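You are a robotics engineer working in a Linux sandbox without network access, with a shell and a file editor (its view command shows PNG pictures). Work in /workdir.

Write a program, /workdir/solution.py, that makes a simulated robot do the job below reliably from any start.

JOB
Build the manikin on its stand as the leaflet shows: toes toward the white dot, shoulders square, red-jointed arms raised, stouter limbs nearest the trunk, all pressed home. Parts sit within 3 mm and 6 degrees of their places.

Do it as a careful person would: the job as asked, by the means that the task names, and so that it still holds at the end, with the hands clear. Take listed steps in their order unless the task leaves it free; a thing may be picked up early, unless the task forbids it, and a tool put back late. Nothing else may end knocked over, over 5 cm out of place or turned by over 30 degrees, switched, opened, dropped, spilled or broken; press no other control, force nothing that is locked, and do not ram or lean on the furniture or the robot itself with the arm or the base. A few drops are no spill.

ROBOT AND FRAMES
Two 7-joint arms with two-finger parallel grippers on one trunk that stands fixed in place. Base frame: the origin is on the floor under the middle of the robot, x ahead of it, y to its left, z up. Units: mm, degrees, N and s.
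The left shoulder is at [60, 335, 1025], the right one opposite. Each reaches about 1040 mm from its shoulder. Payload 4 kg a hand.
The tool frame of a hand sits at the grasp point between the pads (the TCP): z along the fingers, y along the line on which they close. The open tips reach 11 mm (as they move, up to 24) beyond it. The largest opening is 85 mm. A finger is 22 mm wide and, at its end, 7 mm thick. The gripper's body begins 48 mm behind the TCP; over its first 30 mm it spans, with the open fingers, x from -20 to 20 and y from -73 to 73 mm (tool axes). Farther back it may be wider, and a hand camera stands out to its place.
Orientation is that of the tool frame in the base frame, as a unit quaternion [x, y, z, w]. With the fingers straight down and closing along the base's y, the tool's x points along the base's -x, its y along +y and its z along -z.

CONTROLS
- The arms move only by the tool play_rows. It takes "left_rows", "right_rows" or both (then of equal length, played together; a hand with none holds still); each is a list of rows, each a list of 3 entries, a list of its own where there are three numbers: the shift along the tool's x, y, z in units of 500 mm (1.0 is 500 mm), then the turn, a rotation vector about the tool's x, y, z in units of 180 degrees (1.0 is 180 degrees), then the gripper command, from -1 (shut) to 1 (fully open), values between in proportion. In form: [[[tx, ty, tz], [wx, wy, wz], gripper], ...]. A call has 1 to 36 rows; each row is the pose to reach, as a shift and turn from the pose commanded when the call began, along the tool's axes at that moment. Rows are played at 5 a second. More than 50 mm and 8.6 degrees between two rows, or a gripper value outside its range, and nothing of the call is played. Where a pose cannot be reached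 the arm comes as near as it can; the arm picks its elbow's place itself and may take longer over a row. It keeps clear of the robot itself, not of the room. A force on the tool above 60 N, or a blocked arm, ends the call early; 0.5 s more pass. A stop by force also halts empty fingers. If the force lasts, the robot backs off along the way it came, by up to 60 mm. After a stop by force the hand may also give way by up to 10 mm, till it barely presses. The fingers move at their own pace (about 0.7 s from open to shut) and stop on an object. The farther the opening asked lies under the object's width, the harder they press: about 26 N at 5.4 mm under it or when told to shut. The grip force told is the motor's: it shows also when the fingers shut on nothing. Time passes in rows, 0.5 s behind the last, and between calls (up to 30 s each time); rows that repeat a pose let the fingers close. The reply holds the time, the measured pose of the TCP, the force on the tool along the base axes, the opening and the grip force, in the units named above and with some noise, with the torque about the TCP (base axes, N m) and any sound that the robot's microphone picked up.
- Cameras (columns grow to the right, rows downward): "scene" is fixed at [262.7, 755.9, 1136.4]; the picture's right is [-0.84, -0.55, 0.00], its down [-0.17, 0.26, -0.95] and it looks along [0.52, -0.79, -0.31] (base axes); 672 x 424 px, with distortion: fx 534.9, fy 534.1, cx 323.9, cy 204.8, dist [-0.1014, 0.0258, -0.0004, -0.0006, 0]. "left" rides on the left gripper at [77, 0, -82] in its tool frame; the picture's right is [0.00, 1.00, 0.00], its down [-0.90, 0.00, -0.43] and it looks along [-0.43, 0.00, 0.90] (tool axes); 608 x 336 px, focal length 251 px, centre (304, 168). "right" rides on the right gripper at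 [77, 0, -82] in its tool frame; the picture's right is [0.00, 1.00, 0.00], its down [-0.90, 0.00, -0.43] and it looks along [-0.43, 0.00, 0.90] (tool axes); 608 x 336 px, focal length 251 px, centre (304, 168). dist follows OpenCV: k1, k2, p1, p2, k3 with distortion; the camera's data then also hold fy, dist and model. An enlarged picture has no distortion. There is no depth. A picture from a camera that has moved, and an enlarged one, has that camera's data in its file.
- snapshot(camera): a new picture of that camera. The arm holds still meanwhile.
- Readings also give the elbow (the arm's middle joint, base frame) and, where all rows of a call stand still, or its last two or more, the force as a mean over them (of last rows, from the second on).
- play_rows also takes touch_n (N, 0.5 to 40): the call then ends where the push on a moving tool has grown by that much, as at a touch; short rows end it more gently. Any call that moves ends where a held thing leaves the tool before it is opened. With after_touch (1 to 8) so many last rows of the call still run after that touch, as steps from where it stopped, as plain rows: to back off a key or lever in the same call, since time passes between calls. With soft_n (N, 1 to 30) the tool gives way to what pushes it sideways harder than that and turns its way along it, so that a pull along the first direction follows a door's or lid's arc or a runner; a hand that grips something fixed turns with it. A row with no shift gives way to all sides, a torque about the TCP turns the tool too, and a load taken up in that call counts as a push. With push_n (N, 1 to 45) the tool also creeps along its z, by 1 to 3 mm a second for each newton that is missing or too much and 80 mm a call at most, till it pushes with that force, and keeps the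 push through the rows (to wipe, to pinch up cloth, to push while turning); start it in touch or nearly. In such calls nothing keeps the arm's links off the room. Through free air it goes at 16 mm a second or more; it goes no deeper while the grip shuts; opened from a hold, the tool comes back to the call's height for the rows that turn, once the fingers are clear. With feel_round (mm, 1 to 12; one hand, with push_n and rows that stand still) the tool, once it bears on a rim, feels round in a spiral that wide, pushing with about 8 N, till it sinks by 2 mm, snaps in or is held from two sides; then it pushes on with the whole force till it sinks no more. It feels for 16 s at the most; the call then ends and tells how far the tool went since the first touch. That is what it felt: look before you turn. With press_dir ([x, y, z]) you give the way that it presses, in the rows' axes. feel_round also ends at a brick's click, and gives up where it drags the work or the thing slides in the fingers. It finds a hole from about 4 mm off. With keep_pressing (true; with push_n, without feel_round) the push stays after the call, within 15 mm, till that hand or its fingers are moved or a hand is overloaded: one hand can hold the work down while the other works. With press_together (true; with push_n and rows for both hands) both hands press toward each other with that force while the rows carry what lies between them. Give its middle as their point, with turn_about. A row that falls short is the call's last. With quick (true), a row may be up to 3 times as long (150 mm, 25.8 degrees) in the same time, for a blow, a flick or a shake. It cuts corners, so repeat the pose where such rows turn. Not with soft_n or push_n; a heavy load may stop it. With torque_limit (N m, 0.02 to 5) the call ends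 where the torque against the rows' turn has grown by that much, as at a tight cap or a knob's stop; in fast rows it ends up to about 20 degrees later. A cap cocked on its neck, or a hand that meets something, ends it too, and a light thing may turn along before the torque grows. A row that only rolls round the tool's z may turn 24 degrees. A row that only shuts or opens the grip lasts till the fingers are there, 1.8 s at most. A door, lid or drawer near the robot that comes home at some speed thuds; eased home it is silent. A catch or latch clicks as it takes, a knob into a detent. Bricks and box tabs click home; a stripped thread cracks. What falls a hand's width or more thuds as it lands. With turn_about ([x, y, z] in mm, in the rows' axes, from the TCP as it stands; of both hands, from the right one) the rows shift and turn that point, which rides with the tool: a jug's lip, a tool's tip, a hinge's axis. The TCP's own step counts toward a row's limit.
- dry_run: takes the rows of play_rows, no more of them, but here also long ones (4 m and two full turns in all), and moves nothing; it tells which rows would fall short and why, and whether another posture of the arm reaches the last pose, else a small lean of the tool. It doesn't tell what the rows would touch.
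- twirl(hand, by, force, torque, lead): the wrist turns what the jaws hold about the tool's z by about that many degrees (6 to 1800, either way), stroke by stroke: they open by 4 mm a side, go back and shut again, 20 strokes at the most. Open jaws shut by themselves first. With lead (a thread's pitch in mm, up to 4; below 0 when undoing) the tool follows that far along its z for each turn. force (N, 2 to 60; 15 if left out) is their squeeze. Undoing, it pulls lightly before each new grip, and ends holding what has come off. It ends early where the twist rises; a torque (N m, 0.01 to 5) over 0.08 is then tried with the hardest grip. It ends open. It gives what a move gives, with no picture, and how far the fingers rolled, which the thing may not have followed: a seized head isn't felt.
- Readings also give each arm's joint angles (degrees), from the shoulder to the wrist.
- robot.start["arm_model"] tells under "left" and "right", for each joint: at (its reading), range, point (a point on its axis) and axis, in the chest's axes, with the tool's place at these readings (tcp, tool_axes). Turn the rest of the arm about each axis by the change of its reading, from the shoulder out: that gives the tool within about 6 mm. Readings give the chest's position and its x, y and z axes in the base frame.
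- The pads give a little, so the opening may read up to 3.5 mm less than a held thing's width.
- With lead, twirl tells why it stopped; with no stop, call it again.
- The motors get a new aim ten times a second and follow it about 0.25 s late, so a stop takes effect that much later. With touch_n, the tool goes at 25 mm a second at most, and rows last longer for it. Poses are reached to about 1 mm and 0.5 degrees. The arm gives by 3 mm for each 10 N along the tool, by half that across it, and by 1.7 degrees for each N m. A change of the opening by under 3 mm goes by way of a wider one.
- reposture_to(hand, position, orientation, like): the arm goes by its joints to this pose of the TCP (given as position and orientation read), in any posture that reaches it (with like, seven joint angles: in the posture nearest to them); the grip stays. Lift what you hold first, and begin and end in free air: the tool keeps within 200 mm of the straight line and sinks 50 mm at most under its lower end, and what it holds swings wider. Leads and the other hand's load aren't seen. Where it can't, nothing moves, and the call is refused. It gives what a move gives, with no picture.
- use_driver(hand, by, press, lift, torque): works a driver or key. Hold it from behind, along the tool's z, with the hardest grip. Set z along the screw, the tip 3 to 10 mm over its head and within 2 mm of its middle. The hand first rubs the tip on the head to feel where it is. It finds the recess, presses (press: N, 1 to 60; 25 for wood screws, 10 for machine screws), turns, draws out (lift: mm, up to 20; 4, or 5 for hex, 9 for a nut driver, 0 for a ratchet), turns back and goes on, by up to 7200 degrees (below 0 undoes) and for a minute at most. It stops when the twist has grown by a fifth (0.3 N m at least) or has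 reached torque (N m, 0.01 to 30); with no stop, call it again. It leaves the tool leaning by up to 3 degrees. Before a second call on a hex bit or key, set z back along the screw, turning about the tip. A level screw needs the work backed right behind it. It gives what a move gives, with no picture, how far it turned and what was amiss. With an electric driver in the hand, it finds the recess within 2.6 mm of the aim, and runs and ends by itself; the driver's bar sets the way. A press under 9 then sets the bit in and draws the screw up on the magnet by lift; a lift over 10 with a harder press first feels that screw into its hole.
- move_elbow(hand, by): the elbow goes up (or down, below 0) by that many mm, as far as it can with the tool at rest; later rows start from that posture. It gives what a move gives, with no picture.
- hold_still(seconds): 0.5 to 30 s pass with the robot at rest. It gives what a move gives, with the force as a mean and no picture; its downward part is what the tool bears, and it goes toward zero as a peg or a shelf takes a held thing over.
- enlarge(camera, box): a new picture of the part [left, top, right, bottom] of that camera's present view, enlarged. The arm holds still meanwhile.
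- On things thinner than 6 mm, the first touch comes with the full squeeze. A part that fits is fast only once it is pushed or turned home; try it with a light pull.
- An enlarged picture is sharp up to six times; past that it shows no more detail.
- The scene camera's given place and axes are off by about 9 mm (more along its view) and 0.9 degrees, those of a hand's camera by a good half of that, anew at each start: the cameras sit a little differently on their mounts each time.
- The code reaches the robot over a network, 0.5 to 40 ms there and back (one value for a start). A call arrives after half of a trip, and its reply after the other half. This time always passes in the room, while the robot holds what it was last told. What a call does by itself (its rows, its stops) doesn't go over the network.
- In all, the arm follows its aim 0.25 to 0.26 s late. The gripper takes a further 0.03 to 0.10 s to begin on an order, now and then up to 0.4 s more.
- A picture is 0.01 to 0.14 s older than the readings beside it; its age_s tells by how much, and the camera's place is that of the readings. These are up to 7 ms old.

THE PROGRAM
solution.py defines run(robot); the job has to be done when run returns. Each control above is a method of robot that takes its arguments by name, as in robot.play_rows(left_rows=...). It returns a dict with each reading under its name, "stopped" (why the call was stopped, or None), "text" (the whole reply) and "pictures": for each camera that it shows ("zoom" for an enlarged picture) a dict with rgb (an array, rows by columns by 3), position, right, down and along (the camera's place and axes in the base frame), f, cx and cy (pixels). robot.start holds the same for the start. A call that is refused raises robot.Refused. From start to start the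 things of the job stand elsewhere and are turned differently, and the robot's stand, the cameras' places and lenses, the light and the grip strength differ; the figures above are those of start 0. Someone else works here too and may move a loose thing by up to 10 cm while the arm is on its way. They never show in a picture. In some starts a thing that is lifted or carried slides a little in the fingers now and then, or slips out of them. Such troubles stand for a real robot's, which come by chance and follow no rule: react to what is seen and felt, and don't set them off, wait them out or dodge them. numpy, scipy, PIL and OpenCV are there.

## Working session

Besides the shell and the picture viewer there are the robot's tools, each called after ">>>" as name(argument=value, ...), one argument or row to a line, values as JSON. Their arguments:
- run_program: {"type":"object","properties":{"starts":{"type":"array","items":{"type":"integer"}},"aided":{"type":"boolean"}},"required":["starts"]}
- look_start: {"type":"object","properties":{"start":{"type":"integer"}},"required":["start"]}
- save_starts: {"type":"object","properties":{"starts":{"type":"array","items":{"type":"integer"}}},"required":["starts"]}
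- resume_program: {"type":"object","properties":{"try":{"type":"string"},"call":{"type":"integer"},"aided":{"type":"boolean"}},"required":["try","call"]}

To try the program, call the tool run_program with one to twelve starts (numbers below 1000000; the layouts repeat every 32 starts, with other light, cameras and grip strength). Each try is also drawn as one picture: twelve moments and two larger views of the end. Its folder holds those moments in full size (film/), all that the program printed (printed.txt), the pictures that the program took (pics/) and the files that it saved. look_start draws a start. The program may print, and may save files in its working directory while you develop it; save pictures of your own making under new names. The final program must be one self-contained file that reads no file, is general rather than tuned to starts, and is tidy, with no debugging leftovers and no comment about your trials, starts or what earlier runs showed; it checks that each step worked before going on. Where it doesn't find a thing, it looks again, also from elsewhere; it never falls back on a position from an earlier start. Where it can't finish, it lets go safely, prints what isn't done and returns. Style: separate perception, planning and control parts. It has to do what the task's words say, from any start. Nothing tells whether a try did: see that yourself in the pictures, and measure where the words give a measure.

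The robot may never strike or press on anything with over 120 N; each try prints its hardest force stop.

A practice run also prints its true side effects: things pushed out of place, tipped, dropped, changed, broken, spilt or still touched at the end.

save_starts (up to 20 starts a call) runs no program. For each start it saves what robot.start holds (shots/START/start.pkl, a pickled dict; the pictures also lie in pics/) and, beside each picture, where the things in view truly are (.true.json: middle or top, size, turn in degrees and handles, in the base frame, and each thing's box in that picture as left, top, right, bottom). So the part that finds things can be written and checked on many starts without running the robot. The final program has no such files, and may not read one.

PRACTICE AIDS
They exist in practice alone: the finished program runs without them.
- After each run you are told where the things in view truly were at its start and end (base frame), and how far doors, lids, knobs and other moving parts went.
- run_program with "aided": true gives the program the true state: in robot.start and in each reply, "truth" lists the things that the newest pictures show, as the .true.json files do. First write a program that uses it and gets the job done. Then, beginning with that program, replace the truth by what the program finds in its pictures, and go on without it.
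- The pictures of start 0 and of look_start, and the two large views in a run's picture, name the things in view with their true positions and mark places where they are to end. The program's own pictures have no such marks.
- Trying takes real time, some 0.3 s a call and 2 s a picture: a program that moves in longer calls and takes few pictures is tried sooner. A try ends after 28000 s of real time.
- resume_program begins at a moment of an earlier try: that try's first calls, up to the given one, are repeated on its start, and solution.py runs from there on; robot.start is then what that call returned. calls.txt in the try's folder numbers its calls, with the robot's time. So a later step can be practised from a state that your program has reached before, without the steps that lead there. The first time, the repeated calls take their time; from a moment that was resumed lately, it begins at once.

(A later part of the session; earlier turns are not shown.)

```bash
cd /workdir; wc -l solution.py src/*; ls runs/009_start0 | head -30 | tr '\n' ' '; cat runs/009_start0/log.txt | cut -c1-200
```

```text
  1228 solution.py
   275 src/1_model.py
   195 src/2_perception.py
   139 src/3_finding.py
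   245 src/4_planning.py
   144 src/5_control.py
   172 src/6_job.py
  2398 total
calls.txt film film.png fit001.jpg fit001.pkl fit002.jpg fit002.pkl fit003.jpg fit003.pkl fit004.jpg fit004.pkl fit005.jpg fit005.pkl fit006.jpg fit006.pkl fit007.jpg fit007.pkl fit008.jpg fit008.pkl fit009.jpg fit009.pkl fit010.jpg fit010.pkl fit011.jpg fit011.pkl fit012.jpg fit012.pkl fit013.jpg fit013.pkl fit014.jpg    >> left 26.1 follow None ["left joints allow a turn about the tool's z of: [330.0, -110.0]"]
   >> left 29.0 follow None ["left joints allow a turn about the tool's z of: [230.0, -110.0]"]
   >> left 31.5 follow None ["left joints allow a turn about the tool's z of: [190.0, -270.0]"]
   >> left 34.1 follow None ["left joints allow a turn about the tool's z of: [310.0, -200.0]"]
   >> left 38.0 follow None ["left joints allow a turn about the tool's z of: [360.0, -120.0]"]
   >> left 40.4 follow None ["left joints allow a turn about the tool's z of: [260.0, -110.0]"]
   >> left 43.4 follow None ["left joints allow a turn about the tool's z of: [320.0, -160.0]"]
   >> left 46.5 follow None ["left joints allow a turn about the tool's z of: [330.0, -110.0]"]
   >> right 48.0 follow None ["right joints allow a turn about the tool's z of: [110.0, -330.0]"]
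   >> right 50.5 follow None ["right joints allow a turn about the tool's z of: [120.0, -230.0]"]
   >> right 51.4 follow None ["right joints allow a turn about the tool's z of: [110.0, -230.0]"]
   >> right 52.3 follow None ["right joints allow a turn about the tool's z of: [110.0, -230.0]"]
   >> right 54.6 follow None ["right joints allow a turn about the tool's z of: [280.0, -180.0]"]
   >> right 58.0 follow None ["right joints allow a turn about the tool's z of: [120.0, -360.0]"]
   >> right 59.0 follow None ["right joints allow a turn about the tool's z of: [130.0, -360.0]"]
   >> right 62.7 follow None ["right joints allow a turn about the tool's z of: [210.0, -300.0]"]
   >> right 66.4 follow None ["right joints allow a turn about the tool's z of: [80.0, -270.0]"]
   >> right 69.6 follow None ["right joints allow a turn about the tool's z of: [160.0, -310.0]"]
   >> right 70.5 follow None ["right joints allow a turn about the tool's z of: [160.0, -310.0]"]
   >> right 73.1 follow None ["right joints allow a turn about the tool's z of: [110.0, -330.0]"]
CAL 12 [ 770.54  -34.02  757.1    -0.     -0.   -111.05] 0.75 [-3.58  3.24  8.34 -0.04  0.18 -0.05] [-2.88  0.26 -0.33 -0.17 -0.07 -0.46] [-0.07 -1.59  1.08]
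  id [682. 149. 761.] 1.89 ('upper arm', np.True_)
  id [660. 205. 761.] 1.97 ('foot', np.True_)
  id [665. 253. 761.] 1.98 ('hand', np.True_)
  id [769. 167. 761.] 1.88 ('shin', np.True_)
  id [741. 264. 761.] 1.98 ('hip block', np.True_)
  id [656. 302. 761.] 1.93 ('waist ball', np.True_)
  id [654. 353. 761.] 1.97 ('forearm', np.True_)
  id [747. 355. 761.] 1.88 ('thigh', np.True_)
  id [ 687. -210.  761.] 1.98 ('foot', np.True_)
  id [ 695. -258.  761.] 1.97 ('hand', np.True_)
  id [ 696. -308.  761.] 1.98 ('upper arm', np.True_)
  id [ 791. -222.  761.] 1.92 ('shin', np.True_)
  id [ 781. -316.  761.] 1.92 ('chest', np.True_)
  id [ 692. -360.  761.] 1.97 ('head', np.True_)
  id [ 684. -409.  761.] 1.94 ('forearm', np.True_)
  id [ 777. -412.  761.] 1.92 ('thigh', np.True_)
PLAN foot right at [ 693. -207.  755.] az -5 -21 lean 45 w 14.4 cost 1.8 3.0
   >> left 98.3 follow None ["left joints allow a turn about the tool's z of: [320.0, -150.0]"]
   >> right 100.2 follow None ["right joints allow a turn about the tool's z of: [110.0, -360.0]"]
   >> right 101.1 follow None ["right joints allow a turn about the tool's z of: [110.0, -360.0]"]
  fit1 pick foot [-0.39 -0.14  0.02 -0.    0.    0.21] [1.] at [ 699.49 -208.01  748.07] tilt 0.0
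   >> right 103.1 follow None ["right joints allow a turn about the tool's z of: [120.0, -360.0]"]
   >> right 104.4 follow None ["right joints allow a turn about the tool's z of: [120.0, -360.0]"]
   >> right 105.3 follow None ["right joints allow a turn about the tool's z of: [120.0, -360.0]"]
   >> right 106.8 set_fingers None ["right joints allow a turn about the tool's z of: [120.0, -360.0]"]
  fingers right 0 13.3 25.9 [-0.3 -0.7  0.5] [ -19.   78.  -68.  108.  132.   74. -108.] 106.8
   >> right 108.1 follow None ["right joints allow a turn about the tool's z of: [130.0, -360.0]"]
   >> right 109.1 follow None ["right joints allow a turn about the tool's z of: [130.0, -360.0]"]
   >> right 111.2 follow None ["right joints allow a turn about the tool's z of: [100.0, -290.0]"]
   >> right 112.1 follow None ["right joints allow a turn about the tool's z of: [100.0, -280.0]"]
  fit2 place foot [ 0.67 -0.35  0.53 -0.43  2.8   0.32] [0.85 0.64] at [741.82 -35.97 771.33] tilt 2.8
   >> right 113.9 follow None ["right joints allow a turn about the tool's z of: [100.0, -280.0]"]
   >> right 114.8 follow None ["right joints allow a turn about the tool's z of: [100.0, -280.0]"]
   >> right 115.7 follow None ["right joints allow a turn about the tool's z of: [100.0, -280.0]"]
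   >> right 116.6 follow None ["right joints allow a turn about the tool's z of: [100.0, -280.0]"]
    [0.33 0.25 9.26] [0. 0. 0.] [0.01 0.02 0.02] 13.3 []
   >> right 118.9 nudge None ["right joints allow a turn about the tool's z of: [100.0, -280.0]"]
    [0.33 0.25 8.36] [-0.2 -0.7 -0.2] [-0.03  0.03 -0.02] 13.3 []
   >> right 120.0 nudge None ["right joints allow a turn about the tool's z of: [100.0, -280.0]"]
    [ 0.23 -0.55  6.86] [ 0.9 -0.7 -1.4] [ 0.02 -0.01 -0.01] 13.3 []
   >> right 121.1 nudge None ["right joints allow a turn about the tool's z of: [100.0, -280.0]"]
    [ 0.23 -0.55  5.66] [-0.1 -0.5 -0.7] [0.02 0.02 0.  ] 13.3 []
   >> right 122.2 nudge None ["right joints allow a turn about the tool's z of: [100.0, -280.0]"]
    [ 0.23 -0.45  3.56] [ 1.3 -1.3 -1.7] [ 0.    0.01 -0.02] 13.3 []
   >> right 123.3 nudge None ["right joints allow a turn about the tool's z of: [100.0, -280.0]"]
    [ 0.13 -0.55  2.56] [ 0.  -0.9 -1. ] [ 0.01 -0.01 -0.04] 13.3 []
   >> right 124.4 nudge None ["right joints allow a turn about the tool's z of: [100.0, -280.0]"]
    [ 0.13 -0.75  0.96] [ 0.6 -1.   0.9] [-0.02 -0.04  0.  ] 13.3 []
   >> right 125.6 nudge None ["right joints allow a turn about the tool's z of: [100.0, -280.0]"]
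    [ 0.13 -0.65  0.86] [ 1.6 -0.9 -0.3] [-0.01 -0.01  0.01] 13.3 []
   >> right 126.7 nudge None ["right joints allow a turn about the tool's z of: [100.0, -280.0]", 'heard: snap']
    [ 0.13 -0.15 -0.04] [-1.4  0.2  1.1] [-0.01 -0.03 -0.04] 13.3 ['heard: snap']
   >> right 127.8 nudge None ["right joints allow a turn about the tool's z of: [100.0, -280.0]"]
    [ 0.13 -0.25 -0.14] [-0.8  1.   1.7] [ 0.   -0.02 -0.05] 13.3 ['heard: snap']
   >> right 128.9 nudge None ["right joints allow a turn about the tool's z of: [100.0, -280.0]"]
    [ 0.13 -0.15 -0.14] [-2.7  0.6  2.9] [-0.04  0.03  0.  ] 13.3 ['heard: snap']
   >> right 130.0 nudge None ["right joints allow a turn about the tool's z of: [100.0, -280.0]"]
    [ 0.03 -0.25 -0.24] [-1.9  1.3  2.6] [-0.03  0.02 -0.07] 13.3 ['heard: snap']
   >> right 131.1 nudge None ["right joints allow a turn about the tool's z of: [100.0, -280.0]"]
    [ 0.03 -0.35 -0.34] [-0.1  0.7  1.8] [ 0.   -0.04 -0.09] 13.3 ['heard: snap']
   >> right 132.3 nudge None ["right joints allow a turn about the tool's z of: [100.0, -280.0]"]
    [ 0.03 -0.35 -0.34] [-2.   0.2  3.5] [ 0.01  0.01 -0.06] 13.3 ['heard: snap']
   >> right 133.4 nudge None ["right joints allow a turn about the tool's z of: [100.0, -280.0]"]
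    [ 0.03 -0.35 -0.34] [-1.2  0.   2.9] [-0.02 -0.04 -0.04] 13.3 ['heard: snap']
   >> right 134.5 nudge None ["right joints allow a turn about the tool's z of: [100.0, -280.0]"]
    [-0.07 -0.35 -0.34] [1.  1.3 3.9] [ 0.04 -0.07 -0.02] 13.3 ['heard: snap']
   >> right 135.6 nudge None ["right joints allow a turn about the tool's z of: [100.0, -280.0]"]
    [-0.07 -0.35 -0.34] [1.1 0.6 3.7] [-0.03 -0.04 -0.01] 13.3 ['heard: snap']
   >> right 136.7 nudge None ["right joints allow a turn about the tool's z of: [100.0, -280.0]"]
    [ 0.03 -0.45 -0.44] [-1.8 -2.1  5.6] [-0.05 -0.02 -0.04] 13.3 ['heard: snap']
   >> right 137.8 nudge None ["right joints allow a turn about the tool's z of: [100.0, -280.0]"]
    [ 0.03 -0.45 -0.44] [-2.6 -2.3  7.7] [-0.05 -0.02 -0.05] 13.3 ['heard: snap']
   >> right 138.9 nudge None ["right joints allow a turn about the tool's z of: [100.0, -280.0]"]
    [-0.07 -0.55 -0.44] [-0.1 -0.5  6.1] [-0.04 -0.09 -0.06] 13.3 ['heard: snap']
   >> right 140.1 nudge None ["right joints allow a turn about the tool's z of: [100.0, -280.0]"]
    [-0.07 -0.55 -0.44] [-0.4 -0.7  7. ] [-0.03 -0.11 -0.04] 13.3 ['heard: snap']
   >> right 141.2 nudge None ["right joints allow a turn about the tool's z of: [100.0, -280.0]"]
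    [-0.07 -0.55 -0.54] [-1.9 -1.5  7.1] [-0.04 -0.06 -0.02] 13.3 ['heard: snap']
   >> right 142.3 nudge None ["right joints allow a turn about the tool's z of: [100.0, -280.0]"]
    [-0.07 -0.55 -0.54] [-1.8 -0.7  9.1] [-0.05 -0.05 -0.07] 13.3 ['heard: snap']
   >> right 143.4 nudge None ["right joints allow a turn about the tool's z of: [100.0, -280.0]"]
  u [ 0.03 -0.55 -0.44] [-1.9 -0.7  7.1] [-0.01 -0.06 -0.05] 13.3 ['heard: snap']
   >> right 144.5 nudge None ["right joints allow a turn about the tool's z of: [100.0, -280.0]"]
  u [-0.07 -0.65 -0.44] [2.4 1.4 5.5] [-0.01 -0.11 -0.03] 13.3 ['heard: snap']
   >> right 145.7 nudge None ["right joints allow a turn about the tool's z of: [100.0, -280.0]"]
  u [-0.07 -0.65 -0.44] [2.9 1.9 3.6] [ 0.   -0.11 -0.05] 13.3 ['heard: snap']
   >> right 147.4 set_fingers None ["right joints allow a turn about the tool's z of: [100.0, -280.0]"]
  fingers right 16.8 16.3 0.1 [ 0.2 -0.3 -0.3] [  10.   82.  -70.   67.  117.   81. -104.] 147.4
   >> right 148.7 follow None ["right joints allow a turn about the tool's z of: [100.0, -280.0]"]
   >> right 149.8 follow None ["right joints allow a turn about the tool's z of: [100.0, -280.0]"]
   >> right 151.3 follow None ["right joints allow a turn about the tool's z of: [100.0, -280.0]"]
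  fit3 place foot [ 0.27 -0.19 -0.1  -0.66  1.46 -0.43] [1.   0.97] at [766.43 -46.37 756.55] tilt 0.7
PLAN foot left at [665. 202. 755.] az 8 -21 lean 45 w 14.4 cost 1.8 3.2
   >> right 154.3 follow None ["right joints allow a turn about the tool's z of: [160.0, -310.0]"]
   >> right 155.2 follow None ["right joints allow a turn about the tool's z of: [160.0, -310.0]"]
   >> left 156.9 follow None ["left joints allow a turn about the tool's z of: [360.0, -90.0]"]
  fit4 pick foot [ 0.22  0.03  0.    0.    0.   -0.31] [1.] at [672.08 203.04 748.07] tilt 0.0
   >> left 158.9 follow None ["left joints allow a turn about the tool's z of: [360.0, -110.0]"]
   >> left 160.1 follow None ["left joints allow a turn about the tool's z of: [360.0, -120.0]"]
   >> left 161.0 follow None ["left joints allow a turn about the tool's z of: [360.0, -120.0]"]
   >> left 161.9 follow None ["left joints allow a turn about the tool's z of: [360.0, -110.0]"]
   >> left 163.2 set_fingers None ["left joints allow a turn about the tool's z of: [360.0, -110.0]"]
  fingers left 0 13.4 25.8 [-0.6 -0.6 -0.7] [ -18.   79.  -70.  112.  132.   80. -113.] 163.2
   >> left 164.5 follow None ["left joints allow a turn about the tool's z of: [360.0, -110.0]"]
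   >> left 167.3 follow None ["left joints allow a turn about the tool's z of: [360.0, -150.0]"]
  fit5 place foot [ 0.27 -0.2  -0.57 -0.09 -0.34 -0.28] [0.89 0.99] at [749.76 -12.98 770.05] tilt 0.4
   >> left 169.3 follow None ["left joints allow a turn about the tool's z of: [360.0, -150.0]"]
   >> left 170.2 follow None ["left joints allow a turn about the tool's z of: [360.0, -150.0]"]
   >> left 171.1 follow None ["left joints allow a turn about the tool's z of: [360.0, -150.0]"]
   >> left 172.0 follow None ["left joints allow a turn about the tool's z of: [360.0, -150.0]"]
   >> left 172.9 follow None ["left joints allow a turn about the tool's z of: [360.0, -150.0]"]
   >> left 173.8 follow None ["left joints allow a turn about the tool's z of: [360.0, -150.0]"]
    [ 0.37 -0.14  9.65] [0. 0. 0.] [0. 0. 0.] 13.4 []
   >> left 176.1 nudge None ["left joints allow a turn about the tool's z of: [360.0, -150.0]"]
    [1.37 0.56 7.85] [ 1.4 -0.3 -0.8] [-0.01  0.02  0.03] 13.4 []
   >> left 177.2 nudge None ["left joints allow a turn about the tool's z of: [360.0, -150.0]"]
    [1.07 0.46 7.15] [0.1 0.5 0.3] [-0.01  0.    0.02] 13.4 []
   >> left 178.3 nudge None ["left joints allow a turn about the tool's z of: [360.0, -150.0]"]
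    [0.97 0.46 4.85] [-0.3  0.  -0.2] [ 0.    0.01 -0.02] 13.4 []
   >> left 179.4 nudge None ["left joints allow a turn about the tool's z of: [360.0, -150.0]"]
    [0.87 0.26 3.65] [-0.4 -0.3 -0.5] [-0.04  0.01 -0.04] 13.4 []
   >> left 180.5 nudge None ["left joints allow a turn about the tool's z of: [360.0, -150.0]"]
    [0.67 0.36 2.25] [ 0.5 -0.3 -1. ] [-0.04  0.02  0.  ] 13.4 []
   >> left 181.7 nudge None ["left joints allow a turn about the tool's z of: [360.0, -150.0]"]
    [0.77 0.36 1.55] [-0.1 -0.4 -0.7] [-0.01 -0.01  0.02] 13.4 []
   >> left 182.8 nudge None ["left joints allow a turn about the tool's z of: [360.0, -150.0]"]
    [0.77 0.36 1.65] [ 0.  -0.5 -0.7] [0.   0.02 0.01] 13.4 []
   >> left 183.9 nudge None ["left joints allow a turn about the tool's z of: [360.0, -150.0]"]
    [0.77 0.26 1.35] [ 0.7 -0.4  1.5] [-0.01 -0.02 -0.04] 13.4 []
   >> left 185.0 nudge None ["left joints allow a turn about the tool's z of: [360.0, -150.0]", 'heard: snap']
    [0.37 0.16 0.35] [ 0.9 -0.4  1.1] [ 0.01  0.04 -0.03] 13.4 ['heard: snap']
   >> left 186.1 nudge None ["left joints allow a turn about the tool's z of: [360.0, -150.0]"]
    [0.47 0.16 0.25] [-1.7  1.5  1.5] [ 0.03  0.08 -0.03] 13.4 ['heard: snap']
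   >> left 187.2 nudge None ["left joints allow a turn about the tool's z of: [360.0, -150.0]"]
    [0.47 0.16 0.25] [ 0.7 -0.3  1.1] [0.07 0.01 0.  ] 13.4 ['heard: snap']
   >> left 188.4 nudge None ["left joints allow a turn about the tool's z of: [360.0, -150.0]"]
    [0.37 0.16 0.15] [-0.2  0.3  2.6] [ 0.   -0.02 -0.03] 13.4 ['heard: snap']
   >> left 189.5 nudge None ["left joints allow a turn about the tool's z of: [360.0, -150.0]"]
    [0.47 0.16 0.15] [-0.2  0.9  5.2] [-0.01 -0.04 -0.01] 13.4 ['heard: snap']
   >> left 190.6 nudge None ["left joints allow a turn about the tool's z of: [360.0, -150.0]"]
    [0.47 0.06 0.05] [-0.9 -0.3  4.6] [ 0.   -0.02 -0.04] 13.4 ['heard: snap']
   >> left 191.7 nudge None ["left joints allow a turn about the tool's z of: [360.0, -150.0]"]
    [ 0.47  0.16 -0.05] [-1.2  0.8  5.5] [ 0.02 -0.03 -0.02] 13.4 ['heard: snap']
   >> left 192.8 nudge None ["left joints allow a turn about the tool's z of: [360.0, -150.0]"]
    [ 0.47  0.16 -0.05] [-0.8  0.   5.9] [ 0.01  0.   -0.06] 13.4 ['heard: snap']
   >> left 193.9 nudge None ["left joints allow a turn about the tool's z of: [360.0, -150.0]"]
< truncated lines 176-348 >
... shin [-0.29  0.09  0.49 -0.72  0.72  0.  ] [0.97 0.98] at [765.95 -45.16 769.9 ] tilt 0.5
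PLAN thigh left at [733. 352. 771.] az 0 -31 lean 45 w 19.6 cost 0.0 0.0
   >> right 325.5 follow None ["right joints allow a turn about the tool's z of: [350.0, -300.0]"]
   >> right 326.4 follow None ["right joints allow a turn about the tool's z of: [350.0, -300.0]"]
   >> left 328.1 follow None ["left joints allow a turn about the tool's z of: [340.0, -140.0]"]
   >> left 329.0 follow None ["left joints allow a turn about the tool's z of: [340.0, -140.0]"]
  fit15 pick thigh [ 0.1   0.02  0.03 -0.    0.   -0.  ] [0.98] at [732.85 352.25 748.16] tilt 0.0
   >> left 330.9 follow None ["left joints allow a turn about the tool's z of: [340.0, -140.0]"]
   >> left 332.2 follow None ["left joints allow a turn about the tool's z of: [340.0, -140.0]"]
   >> left 333.1 follow None ["left joints allow a turn about the tool's z of: [340.0, -140.0]"]
   >> left 334.0 follow None ["left joints allow a turn about the tool's z of: [340.0, -140.0]"]
   >> left 335.5 set_fingers None ["left joints allow a turn about the tool's z of: [340.0, -140.0]"]
  fingers left 0 19.0 25.4 [-0.6  0.5  0.8] [-42.  78. -71. 105. 132.  55. -84.] 335.5
   >> left 336.8 follow None ["left joints allow a turn about the tool's z of: [340.0, -150.0]"]
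   >> left 340.2 follow None ["left joints allow a turn about the tool's z of: [240.0, -170.0]"]
   >> left 341.1 follow None ["left joints allow a turn about the tool's z of: [240.0, -170.0]"]
  fit16 place thigh [0.11 0.38 0.01 0.18 0.06 0.25] [0.94 0.97] at [753.62  -8.76 826.77] tilt 0.6
  fit17 place shin [ 0.4   0.76  0.04 -0.03  0.01  0.  ] [0.98 0.91] at [775.87 -21.67 770.07] tilt 0.1
   >> left 343.2 follow None ["left joints allow a turn about the tool's z of: [230.0, -170.0]"]
   >> left 344.2 follow None ["left joints allow a turn about the tool's z of: [230.0, -170.0]"]
   >> left 345.1 follow None ["left joints allow a turn about the tool's z of: [230.0, -170.0]"]
   >> left 346.0 follow None ["left joints allow a turn about the tool's z of: [230.0, -170.0]"]
    [-0.38 -0.77  9.35] [0. 0. 0.] [-0.01 -0.04  0.  ] 19.0 []
   >> left 348.2 nudge None ["left joints allow a turn about the tool's z of: [230.0, -170.0]"]
    [ 0.12 -0.87  8.45] [-0.6 -0.4 -0.3] [-0.01 -0.01  0.  ] 19.0 []
   >> left 349.4 nudge None ["left joints allow a turn about the tool's z of: [230.0, -170.0]"]
    [ 0.12 -0.87  7.15] [-0.3  0.6 -0.6] [0.04 0.   0.02] 19.0 []
   >> left 350.5 nudge None ["left joints allow a turn about the tool's z of: [230.0, -170.0]"]
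    [ 0.12 -0.77  6.05] [ 1.7 -0.2 -0.7] [ 0.   -0.03  0.01] 19.0 []
   >> left 351.6 nudge None ["left joints allow a turn about the tool's z of: [230.0, -170.0]"]
    [ 0.32 -0.67  4.35] [ 0.9  0.5 -0.4] [-0.01 -0.05 -0.02] 19.0 []
   >> left 352.7 nudge None ["left joints allow a turn about the tool's z of: [230.0, -170.0]"]
    [ 0.22 -0.77  3.25] [ 0.5 -0.2  0.1] [0.02 0.04 0.  ] 19.0 []
   >> left 353.8 nudge None ["left joints allow a turn about the tool's z of: [230.0, -170.0]"]
    [ 0.12 -1.37  1.25] [-1.   0.3 -0.5] [ 0.05 -0.02  0.02] 19.0 []
   >> left 354.9 nudge None ["left joints allow a turn about the tool's z of: [230.0, -170.0]"]
    [ 0.02 -1.27  1.15] [-0.6  0.8 -0.1] [ 0.01 -0.02  0.01] 19.0 []
   >> left 356.1 nudge None ["left joints allow a turn about the tool's z of: [230.0, -170.0]"]
    [-0.08 -1.27  0.85] [-0.1  0.5  1.2] [ 0.01 -0.05 -0.04] 19.0 []
   >> left 357.2 nudge None ["left joints allow a turn about the tool's z of: [230.0, -170.0]", 'heard: snap']
    [ 0.42 -0.87  0.25] [-0.4 -1.2  2.3] [-0.03 -0.02 -0.02] 19.0 ['heard: snap']
   >> left 358.3 nudge None ["left joints allow a turn about the tool's z of: [230.0, -170.0]"]
    [ 0.32 -0.97  0.25] [-0.7 -0.6  2.7] [-0.03 -0.04  0.  ] 19.0 ['heard: snap']
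   >> left 359.4 nudge None ["left joints allow a turn about the tool's z of: [230.0, -170.0]"]
    [ 0.22 -0.97  0.25] [-0.8 -0.5  2.8] [-0.03 -0.04  0.  ] 19.0 ['heard: snap']
   >> left 360.5 nudge None ["left joints allow a turn about the tool's z of: [230.0, -170.0]"]
    [ 0.22 -0.97  0.25] [0.4 0.1 4.2] [-0.01 -0.01 -0.02] 19.0 ['heard: snap']
   >> left 361.6 nudge None ["left joints allow a turn about the tool's z of: [230.0, -170.0]"]
    [ 0.32 -0.97  0.25] [0.3 0.8 4.7] [ 0.    0.   -0.04] 19.0 ['heard: snap']
   >> left 362.7 nudge None ["left joints allow a turn about the tool's z of: [230.0, -170.0]"]
    [ 0.42 -0.97  0.35] [-1.   0.8  5.8] [-0.04  0.   -0.03] 19.0 ['heard: snap']
   >> left 363.9 nudge None ["left joints allow a turn about the tool's z of: [230.0, -170.0]"]
    [ 0.52 -1.07  0.35] [-0.1  0.   5.8] [ 0.   -0.02 -0.05] 19.0 ['heard: snap']
   >> left 365.0 nudge None ["left joints allow a turn about the tool's z of: [230.0, -170.0]"]
    [ 0.32 -0.87  0.35] [0.3 0.1 6.3] [-0.05 -0.09 -0.02] 19.0 ['heard: snap']
   >> left 366.1 nudge None ["left joints allow a turn about the tool's z of: [230.0, -170.0]"]
    [ 0.62 -1.07  0.35] [-0.9 -0.2  7.2] [-0.02 -0.05 -0.03] 19.0 ['heard: snap']
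   >> left 367.2 nudge None ["left joints allow a turn about the tool's z of: [230.0, -170.0]"]
    [ 0.72 -1.07  0.35] [-0.5  0.5  6.9] [-0.02 -0.07 -0.06] 19.0 ['heard: snap']
   >> left 368.3 nudge None ["left joints allow a turn about the tool's z of: [230.0, -170.0]"]
    [ 0.22 -0.97  0.35] [-0.2  0.5  8.6] [-0.03 -0.13 -0.03] 19.0 ['heard: snap']
   >> left 369.4 nudge None ["left joints allow a turn about the tool's z of: [230.0, -170.0]"]
    [ 0.12 -0.97  0.35] [-0.8  0.   7.7] [-0.04 -0.08  0.01] 19.0 ['heard: snap']
   >> left 370.6 nudge None ["left joints allow a turn about the tool's z of: [230.0, -170.0]"]
    [-0.18 -1.07  0.25] [1.  0.1 9.5] [-0.03 -0.11 -0.01] 19.0 ['heard: snap']
   >> left 371.7 nudge None ["left joints allow a turn about the tool's z of: [230.0, -170.0]"]
  u [ 0.02 -0.87  0.25] [1.4 0.8 7.6] [-0.06 -0.05  0.01] 19.0 ['heard: snap']
   >> left 372.8 nudge None ["left joints allow a turn about the tool's z of: [230.0, -170.0]"]
  u [ 0.02 -0.77  0.25] [ 0.  -1.   7.5] [-0.05 -0.05  0.01] 19.0 ['heard: snap']
   >> left 373.9 nudge None ["left joints allow a turn about the tool's z of: [230.0, -170.0]"]
  u [-0.68 -0.37  0.35] [ 0.9 -0.6  5.1] [-0.1  -0.04  0.03] 19.0 ['heard: snap']
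   >> left 375.6 set_fingers None ["left joints allow a turn about the tool's z of: [230.0, -170.0]"]
  fingers left 22.5 22.5 0.0 [-0.2 -0.2  0.3] [ -6.  76. -75.  77. 109.  46. -55.] 375.6
   >> left 377.2 follow None ["left joints allow a turn about the tool's z of: [240.0, -170.0]"]
   >> left 378.3 follow None ["left joints allow a turn about the tool's z of: [230.0, -170.0]"]
   >> left 379.6 follow None ["left joints allow a turn about the tool's z of: [240.0, -170.0]"]
   >> left 380.5 follow None ["left joints allow a turn about the tool's z of: [240.0, -170.0]"]
  fit18 place thigh [ 0.31  0.04 -0.    0.42  0.49 -0.  ] [0.98 0.9 ] at [775.63 -21.97 814.49] tilt 0.3
PLAN thigh right at [ 762. -405.  771.] az -10 59 lean 45 w 19.6 cost 0.0 0.4
   >> left 383.5 follow None ["left joints allow a turn about the tool's z of: [320.0, -170.0]"]
   >> left 384.4 follow None ["left joints allow a turn about the tool's z of: [320.0, -170.0]"]
   >> right 386.1 follow None ["right joints allow a turn about the tool's z of: [320.0, -330.0]"]
   >> right 387.0 follow None ["right joints allow a turn about the tool's z of: [320.0, -330.0]"]
  fit19 pick thigh [-0.09  0.87  0.03 -0.    0.    0.  ] [0.96] at [ 762.04 -403.88  748.25] tilt 0.0
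   >> right 389.0 follow None ["right joints allow a turn about the tool's z of: [320.0, -330.0]"]
   >> right 390.3 follow None ["right joints allow a turn about the tool's z of: [320.0, -330.0]"]
   >> right 391.2 follow None ["right joints allow a turn about the tool's z of: [320.0, -330.0]"]
   >> right 392.2 follow None ["right joints allow a turn about the tool's z of: [320.0, -330.0]"]
   >> right 393.5 set_fingers None ["right joints allow a turn about the tool's z of: [320.0, -330.0]"]
  fingers right 0 18.7 25.5 [-0.8  0.8  0.7] [  3.  51.  11. 101.   7. -16. -17.] 393.5
   >> right 394.8 follow None ["right joints allow a turn about the tool's z of: [330.0, -340.0]"]
   >> right 398.0 follow None ["right joints allow a turn about the tool's z of: [270.0, -160.0]"]
  fit20 place thigh [-0.07 -0.78  0.77 -1.11  2.27 -1.2 ] [0.87 0.66] at [752.03 -66.36 825.74] tilt 2.6
  fit21 place shin [ 0.09 -0.16 -0.05  0.03 -0.05  0.  ] [0.97 0.91] at [766.06 -45.3  769.86] tilt 0.4
   >> right 400.2 follow None ["right joints allow a turn about the tool's z of: [260.0, -160.0]"]
   >> right 401.1 follow None ["right joints allow a turn about the tool's z of: [260.0, -160.0]"]
   >> right 402.0 follow None ["right joints allow a turn about the tool's z of: [260.0, -160.0]"]
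   >> right 402.9 follow None ["right joints allow a turn about the tool's z of: [260.0, -160.0]"]
    [-0.07 -0.13  9.53] [0. 0. 0.] [0.   0.02 0.01] 18.7 []
   >> right 405.2 nudge None ["right joints allow a turn about the tool's z of: [260.0, -160.0]"]
    [-0.17 -0.23  8.23] [ 0.3  0.6 -0.6] [ 0.01 -0.02  0.  ] 18.7 []
   >> right 406.3 nudge None ["right joints allow a turn about the tool's z of: [260.0, -160.0]"]
    [-0.77  0.87  6.13] [ 0.1  1.  -0.3] [-0.01 -0.06  0.04] 18.7 []
   >> right 407.4 nudge None ["right joints allow a turn about the tool's z of: [260.0, -160.0]"]
    [-0.57  0.87  3.63] [ 0.1  0.7 -0.7] [-0.01 -0.01 -0.01] 18.7 []
   >> right 408.5 nudge None ["right joints allow a turn about the tool's z of: [260.0, -160.0]"]
    [-0.57  0.87  3.13] [ 0.   1.  -0.4] [-0.01 -0.02 -0.01] 18.7 []
   >> right 409.6 nudge None ["right joints allow a turn about the tool's z of: [260.0, -160.0]"]
    [-0.47  0.87  1.83] [-0.4  0.2 -0.8] [ 0.03 -0.03  0.05] 18.7 []
   >> right 410.8 nudge None ["right joints allow a turn about the tool's z of: [260.0, -160.0]"]
    [-0.27  1.67  1.13] [ 0.  -0.7  0.7] [ 0.   -0.05 -0.02] 18.7 []
   >> right 411.9 nudge None ["right joints allow a turn about the tool's z of: [260.0, -160.0]", 'heard: snap']
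    [0.03 0.97 0.23] [ 0.2  0.3 -0.3] [ 0.03 -0.03  0.  ] 18.7 ['heard: snap']
   >> right 413.0 nudge None ["right joints allow a turn about the tool's z of: [260.0, -160.0]"]
    [0.13 0.97 0.23] [0.  1.4 0.5] [0.07 0.03 0.02] 18.7 ['heard: snap']
   >> right 414.1 nudge None ["right joints allow a turn about the tool's z of: [260.0, -160.0]"]
    [0.13 0.97 0.13] [-1.5  0.8  2.4] [ 0.08 -0.05  0.  ] 18.7 ['heard: snap']
   >> right 415.2 nudge None ["right joints allow a turn about the tool's z of: [260.0, -160.0]"]
    [0.13 1.17 0.23] [1.1 1.  2.6] [ 0.04 -0.01 -0.04] 18.7 ['heard: snap']
   >> right 416.3 nudge None ["right joints allow a turn about the tool's z of: [260.0, -160.0]"]
    [0.23 1.17 0.23] [0.3 1.  4.3] [ 0.07 -0.01 -0.01] 18.7 ['heard: snap']
   >> right 417.4 nudge None ["right joints allow a turn about the tool's z of: [260.0, -160.0]"]
    [0.23 1.37 0.13] [-0.2 -0.2  5. ] [ 0.06 -0.05 -0.02] 18.4 ['heard: snap']
   >> right 418.6 nudge None ["right joints allow a turn about the tool's z of: [260.0, -160.0]"]
    [0.33 1.37 0.13] [-0.4  0.   3.9] [ 0.07 -0.07 -0.07] 18.4 ['heard: snap']
   >> right 419.7 nudge None ["right joints allow a turn about the tool's z of: [260.0, -160.0]"]
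    [0.53 1.37 0.13] [0.  0.  5.3] [ 0.04 -0.08 -0.07] 18.4 ['heard: snap']
   >> right 420.8 nudge None ["right joints allow a turn about the tool's z of: [260.0, -160.0]"]
    [0.53 1.37 0.13] [-0.8 -0.3  6.6] [ 0.01 -0.06 -0.11] 18.7 ['heard: snap']
   >> right 421.9 nudge None ["right joints allow a turn about the tool's z of: [260.0, -160.0]"]
    [0.93 0.97 0.13] [-0.4 -0.8  6.3] [ 0.11 -0.09 -0.1 ] 19.1 ['heard: snap']
   >> right 423.0 nudge None ["right joints allow a turn about the tool's z of: [260.0, -160.0]"]
    [0.73 0.77 0.03] [0.2 0.3 8.4] [ 0.08 -0.08 -0.1 ] 19.1 ['heard: snap']
   >> right 424.2 nudge None ["right joints allow a turn about the tool's z of: [260.0, -160.0]"]
    [0.73 0.77 0.03] [ 0.2 -0.2  9.2] [ 0.06 -0.06 -0.09] 19.1 ['heard: snap']
   >> right 425.3 nudge None ["right joints allow a turn about the tool's z of: [260.0, -160.0]"]
  u [1.13 0.97 0.13] [-0.8  0.1  6.3] [ 0.09 -0.05 -0.08] 19.1 ['heard: snap']
   >> right 426.4 nudge None ["right joints allow a turn about the tool's z of: [260.0, -160.0]"]
  u [0.73 0.67 0.03] [0.7 0.5 4.9] [ 0.03 -0.15 -0.1 ] 19.1 ['heard: snap']
   >> right 427.5 nudge None ["right joints allow a turn about the tool's z of: [260.0, -160.0]"]
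  u [0.03 0.17 0.03] [0.1 1.  4.7] [ 0.06 -0.12 -0.1 ] 19.1 ['heard: snap']
   >> right 429.2 set_fingers None ["right joints allow a turn about the tool's z of: [260.0, -160.0]"]
  fingers right 22.6 23.0 0.1 [0.  0.8 0. ] [-16.  71. -64.  68.  41.  35.  28.] 429.2
   >> right 430.8 follow None ["right joints allow a turn about the tool's z of: [260.0, -160.0]"]
   >> right 431.7 follow None ["right joints allow a turn about the tool's z of: [260.0, -160.0]"]
   >> right 433.0 follow None ["right joints allow a turn about the tool's z of: [260.0, -160.0]"]
   >> right 433.9 follow None ["right joints allow a turn about the tool's z of: [260.0, -160.0]"]
  fit22 place thigh [-0.11  0.05  0.19 -0.7   0.29 -0.  ] [0.77 0.86] at [766.24 -45.25 814.08] tilt 0.9
PLAN hip block left at [744. 263. 759.] az 8 -21 lean 35 w 43.7 cost 1.4 2.6
   >> right 436.5 follow None ["right joints allow a turn about the tool's z of: [350.0, -230.0]"]
   >> right 437.4 follow None ["right joints allow a turn about the tool's z of: [350.0, -230.0]"]
   >> left 439.2 follow None ["left joints allow a turn about the tool's z of: [270.0, -130.0]"]
  fit23 pick hip block [ 0.11  0.17  0.11 -0.    0.    0.12] [0.99] at [744.58 263.35 748.24] tilt 0.0
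   >> left 441.0 follow None ["left joints allow a turn about the tool's z of: [270.0, -140.0]"]
   >> left 442.0 follow None ["left joints allow a turn about the tool's z of: [270.0, -140.0]"]
   >> left 443.3 follow None ["left joints allow a turn about the tool's z of: [270.0, -140.0]"]
   >> left 444.2 follow None ["left joints allow a turn about the tool's z of: [270.0, -140.0]"]
   >> left 445.1 follow None ["left joints allow a turn about the tool's z of: [270.0, -140.0]"]
Traceback (most recent call last):
  File "solution.py", line 1227, in run
    try: _run(robot)
         ~~~~^^^^^^^
  File "solution.py", line 1170, in run
    Builder(robot).build()
    ~~~~~~~~~~~~~~~~~~~~^^
  File "solution.py", line 1158, in build
    held = self.pick(arm, move)
  File "solution.py", line 1103, in pick
    arm.go(tool, within=0.3, step=4)
    ~~~~~~^^^^^^^^^^^^^^^^^^^^^^^^^^
  File "solution.py", line 928, in go
    raise Setback(f"the {self.name} arm does not reach its pose")
<run_path>.Setback: the left arm does not reach its pose
```

View /workdir/runs/009_start0/film.png

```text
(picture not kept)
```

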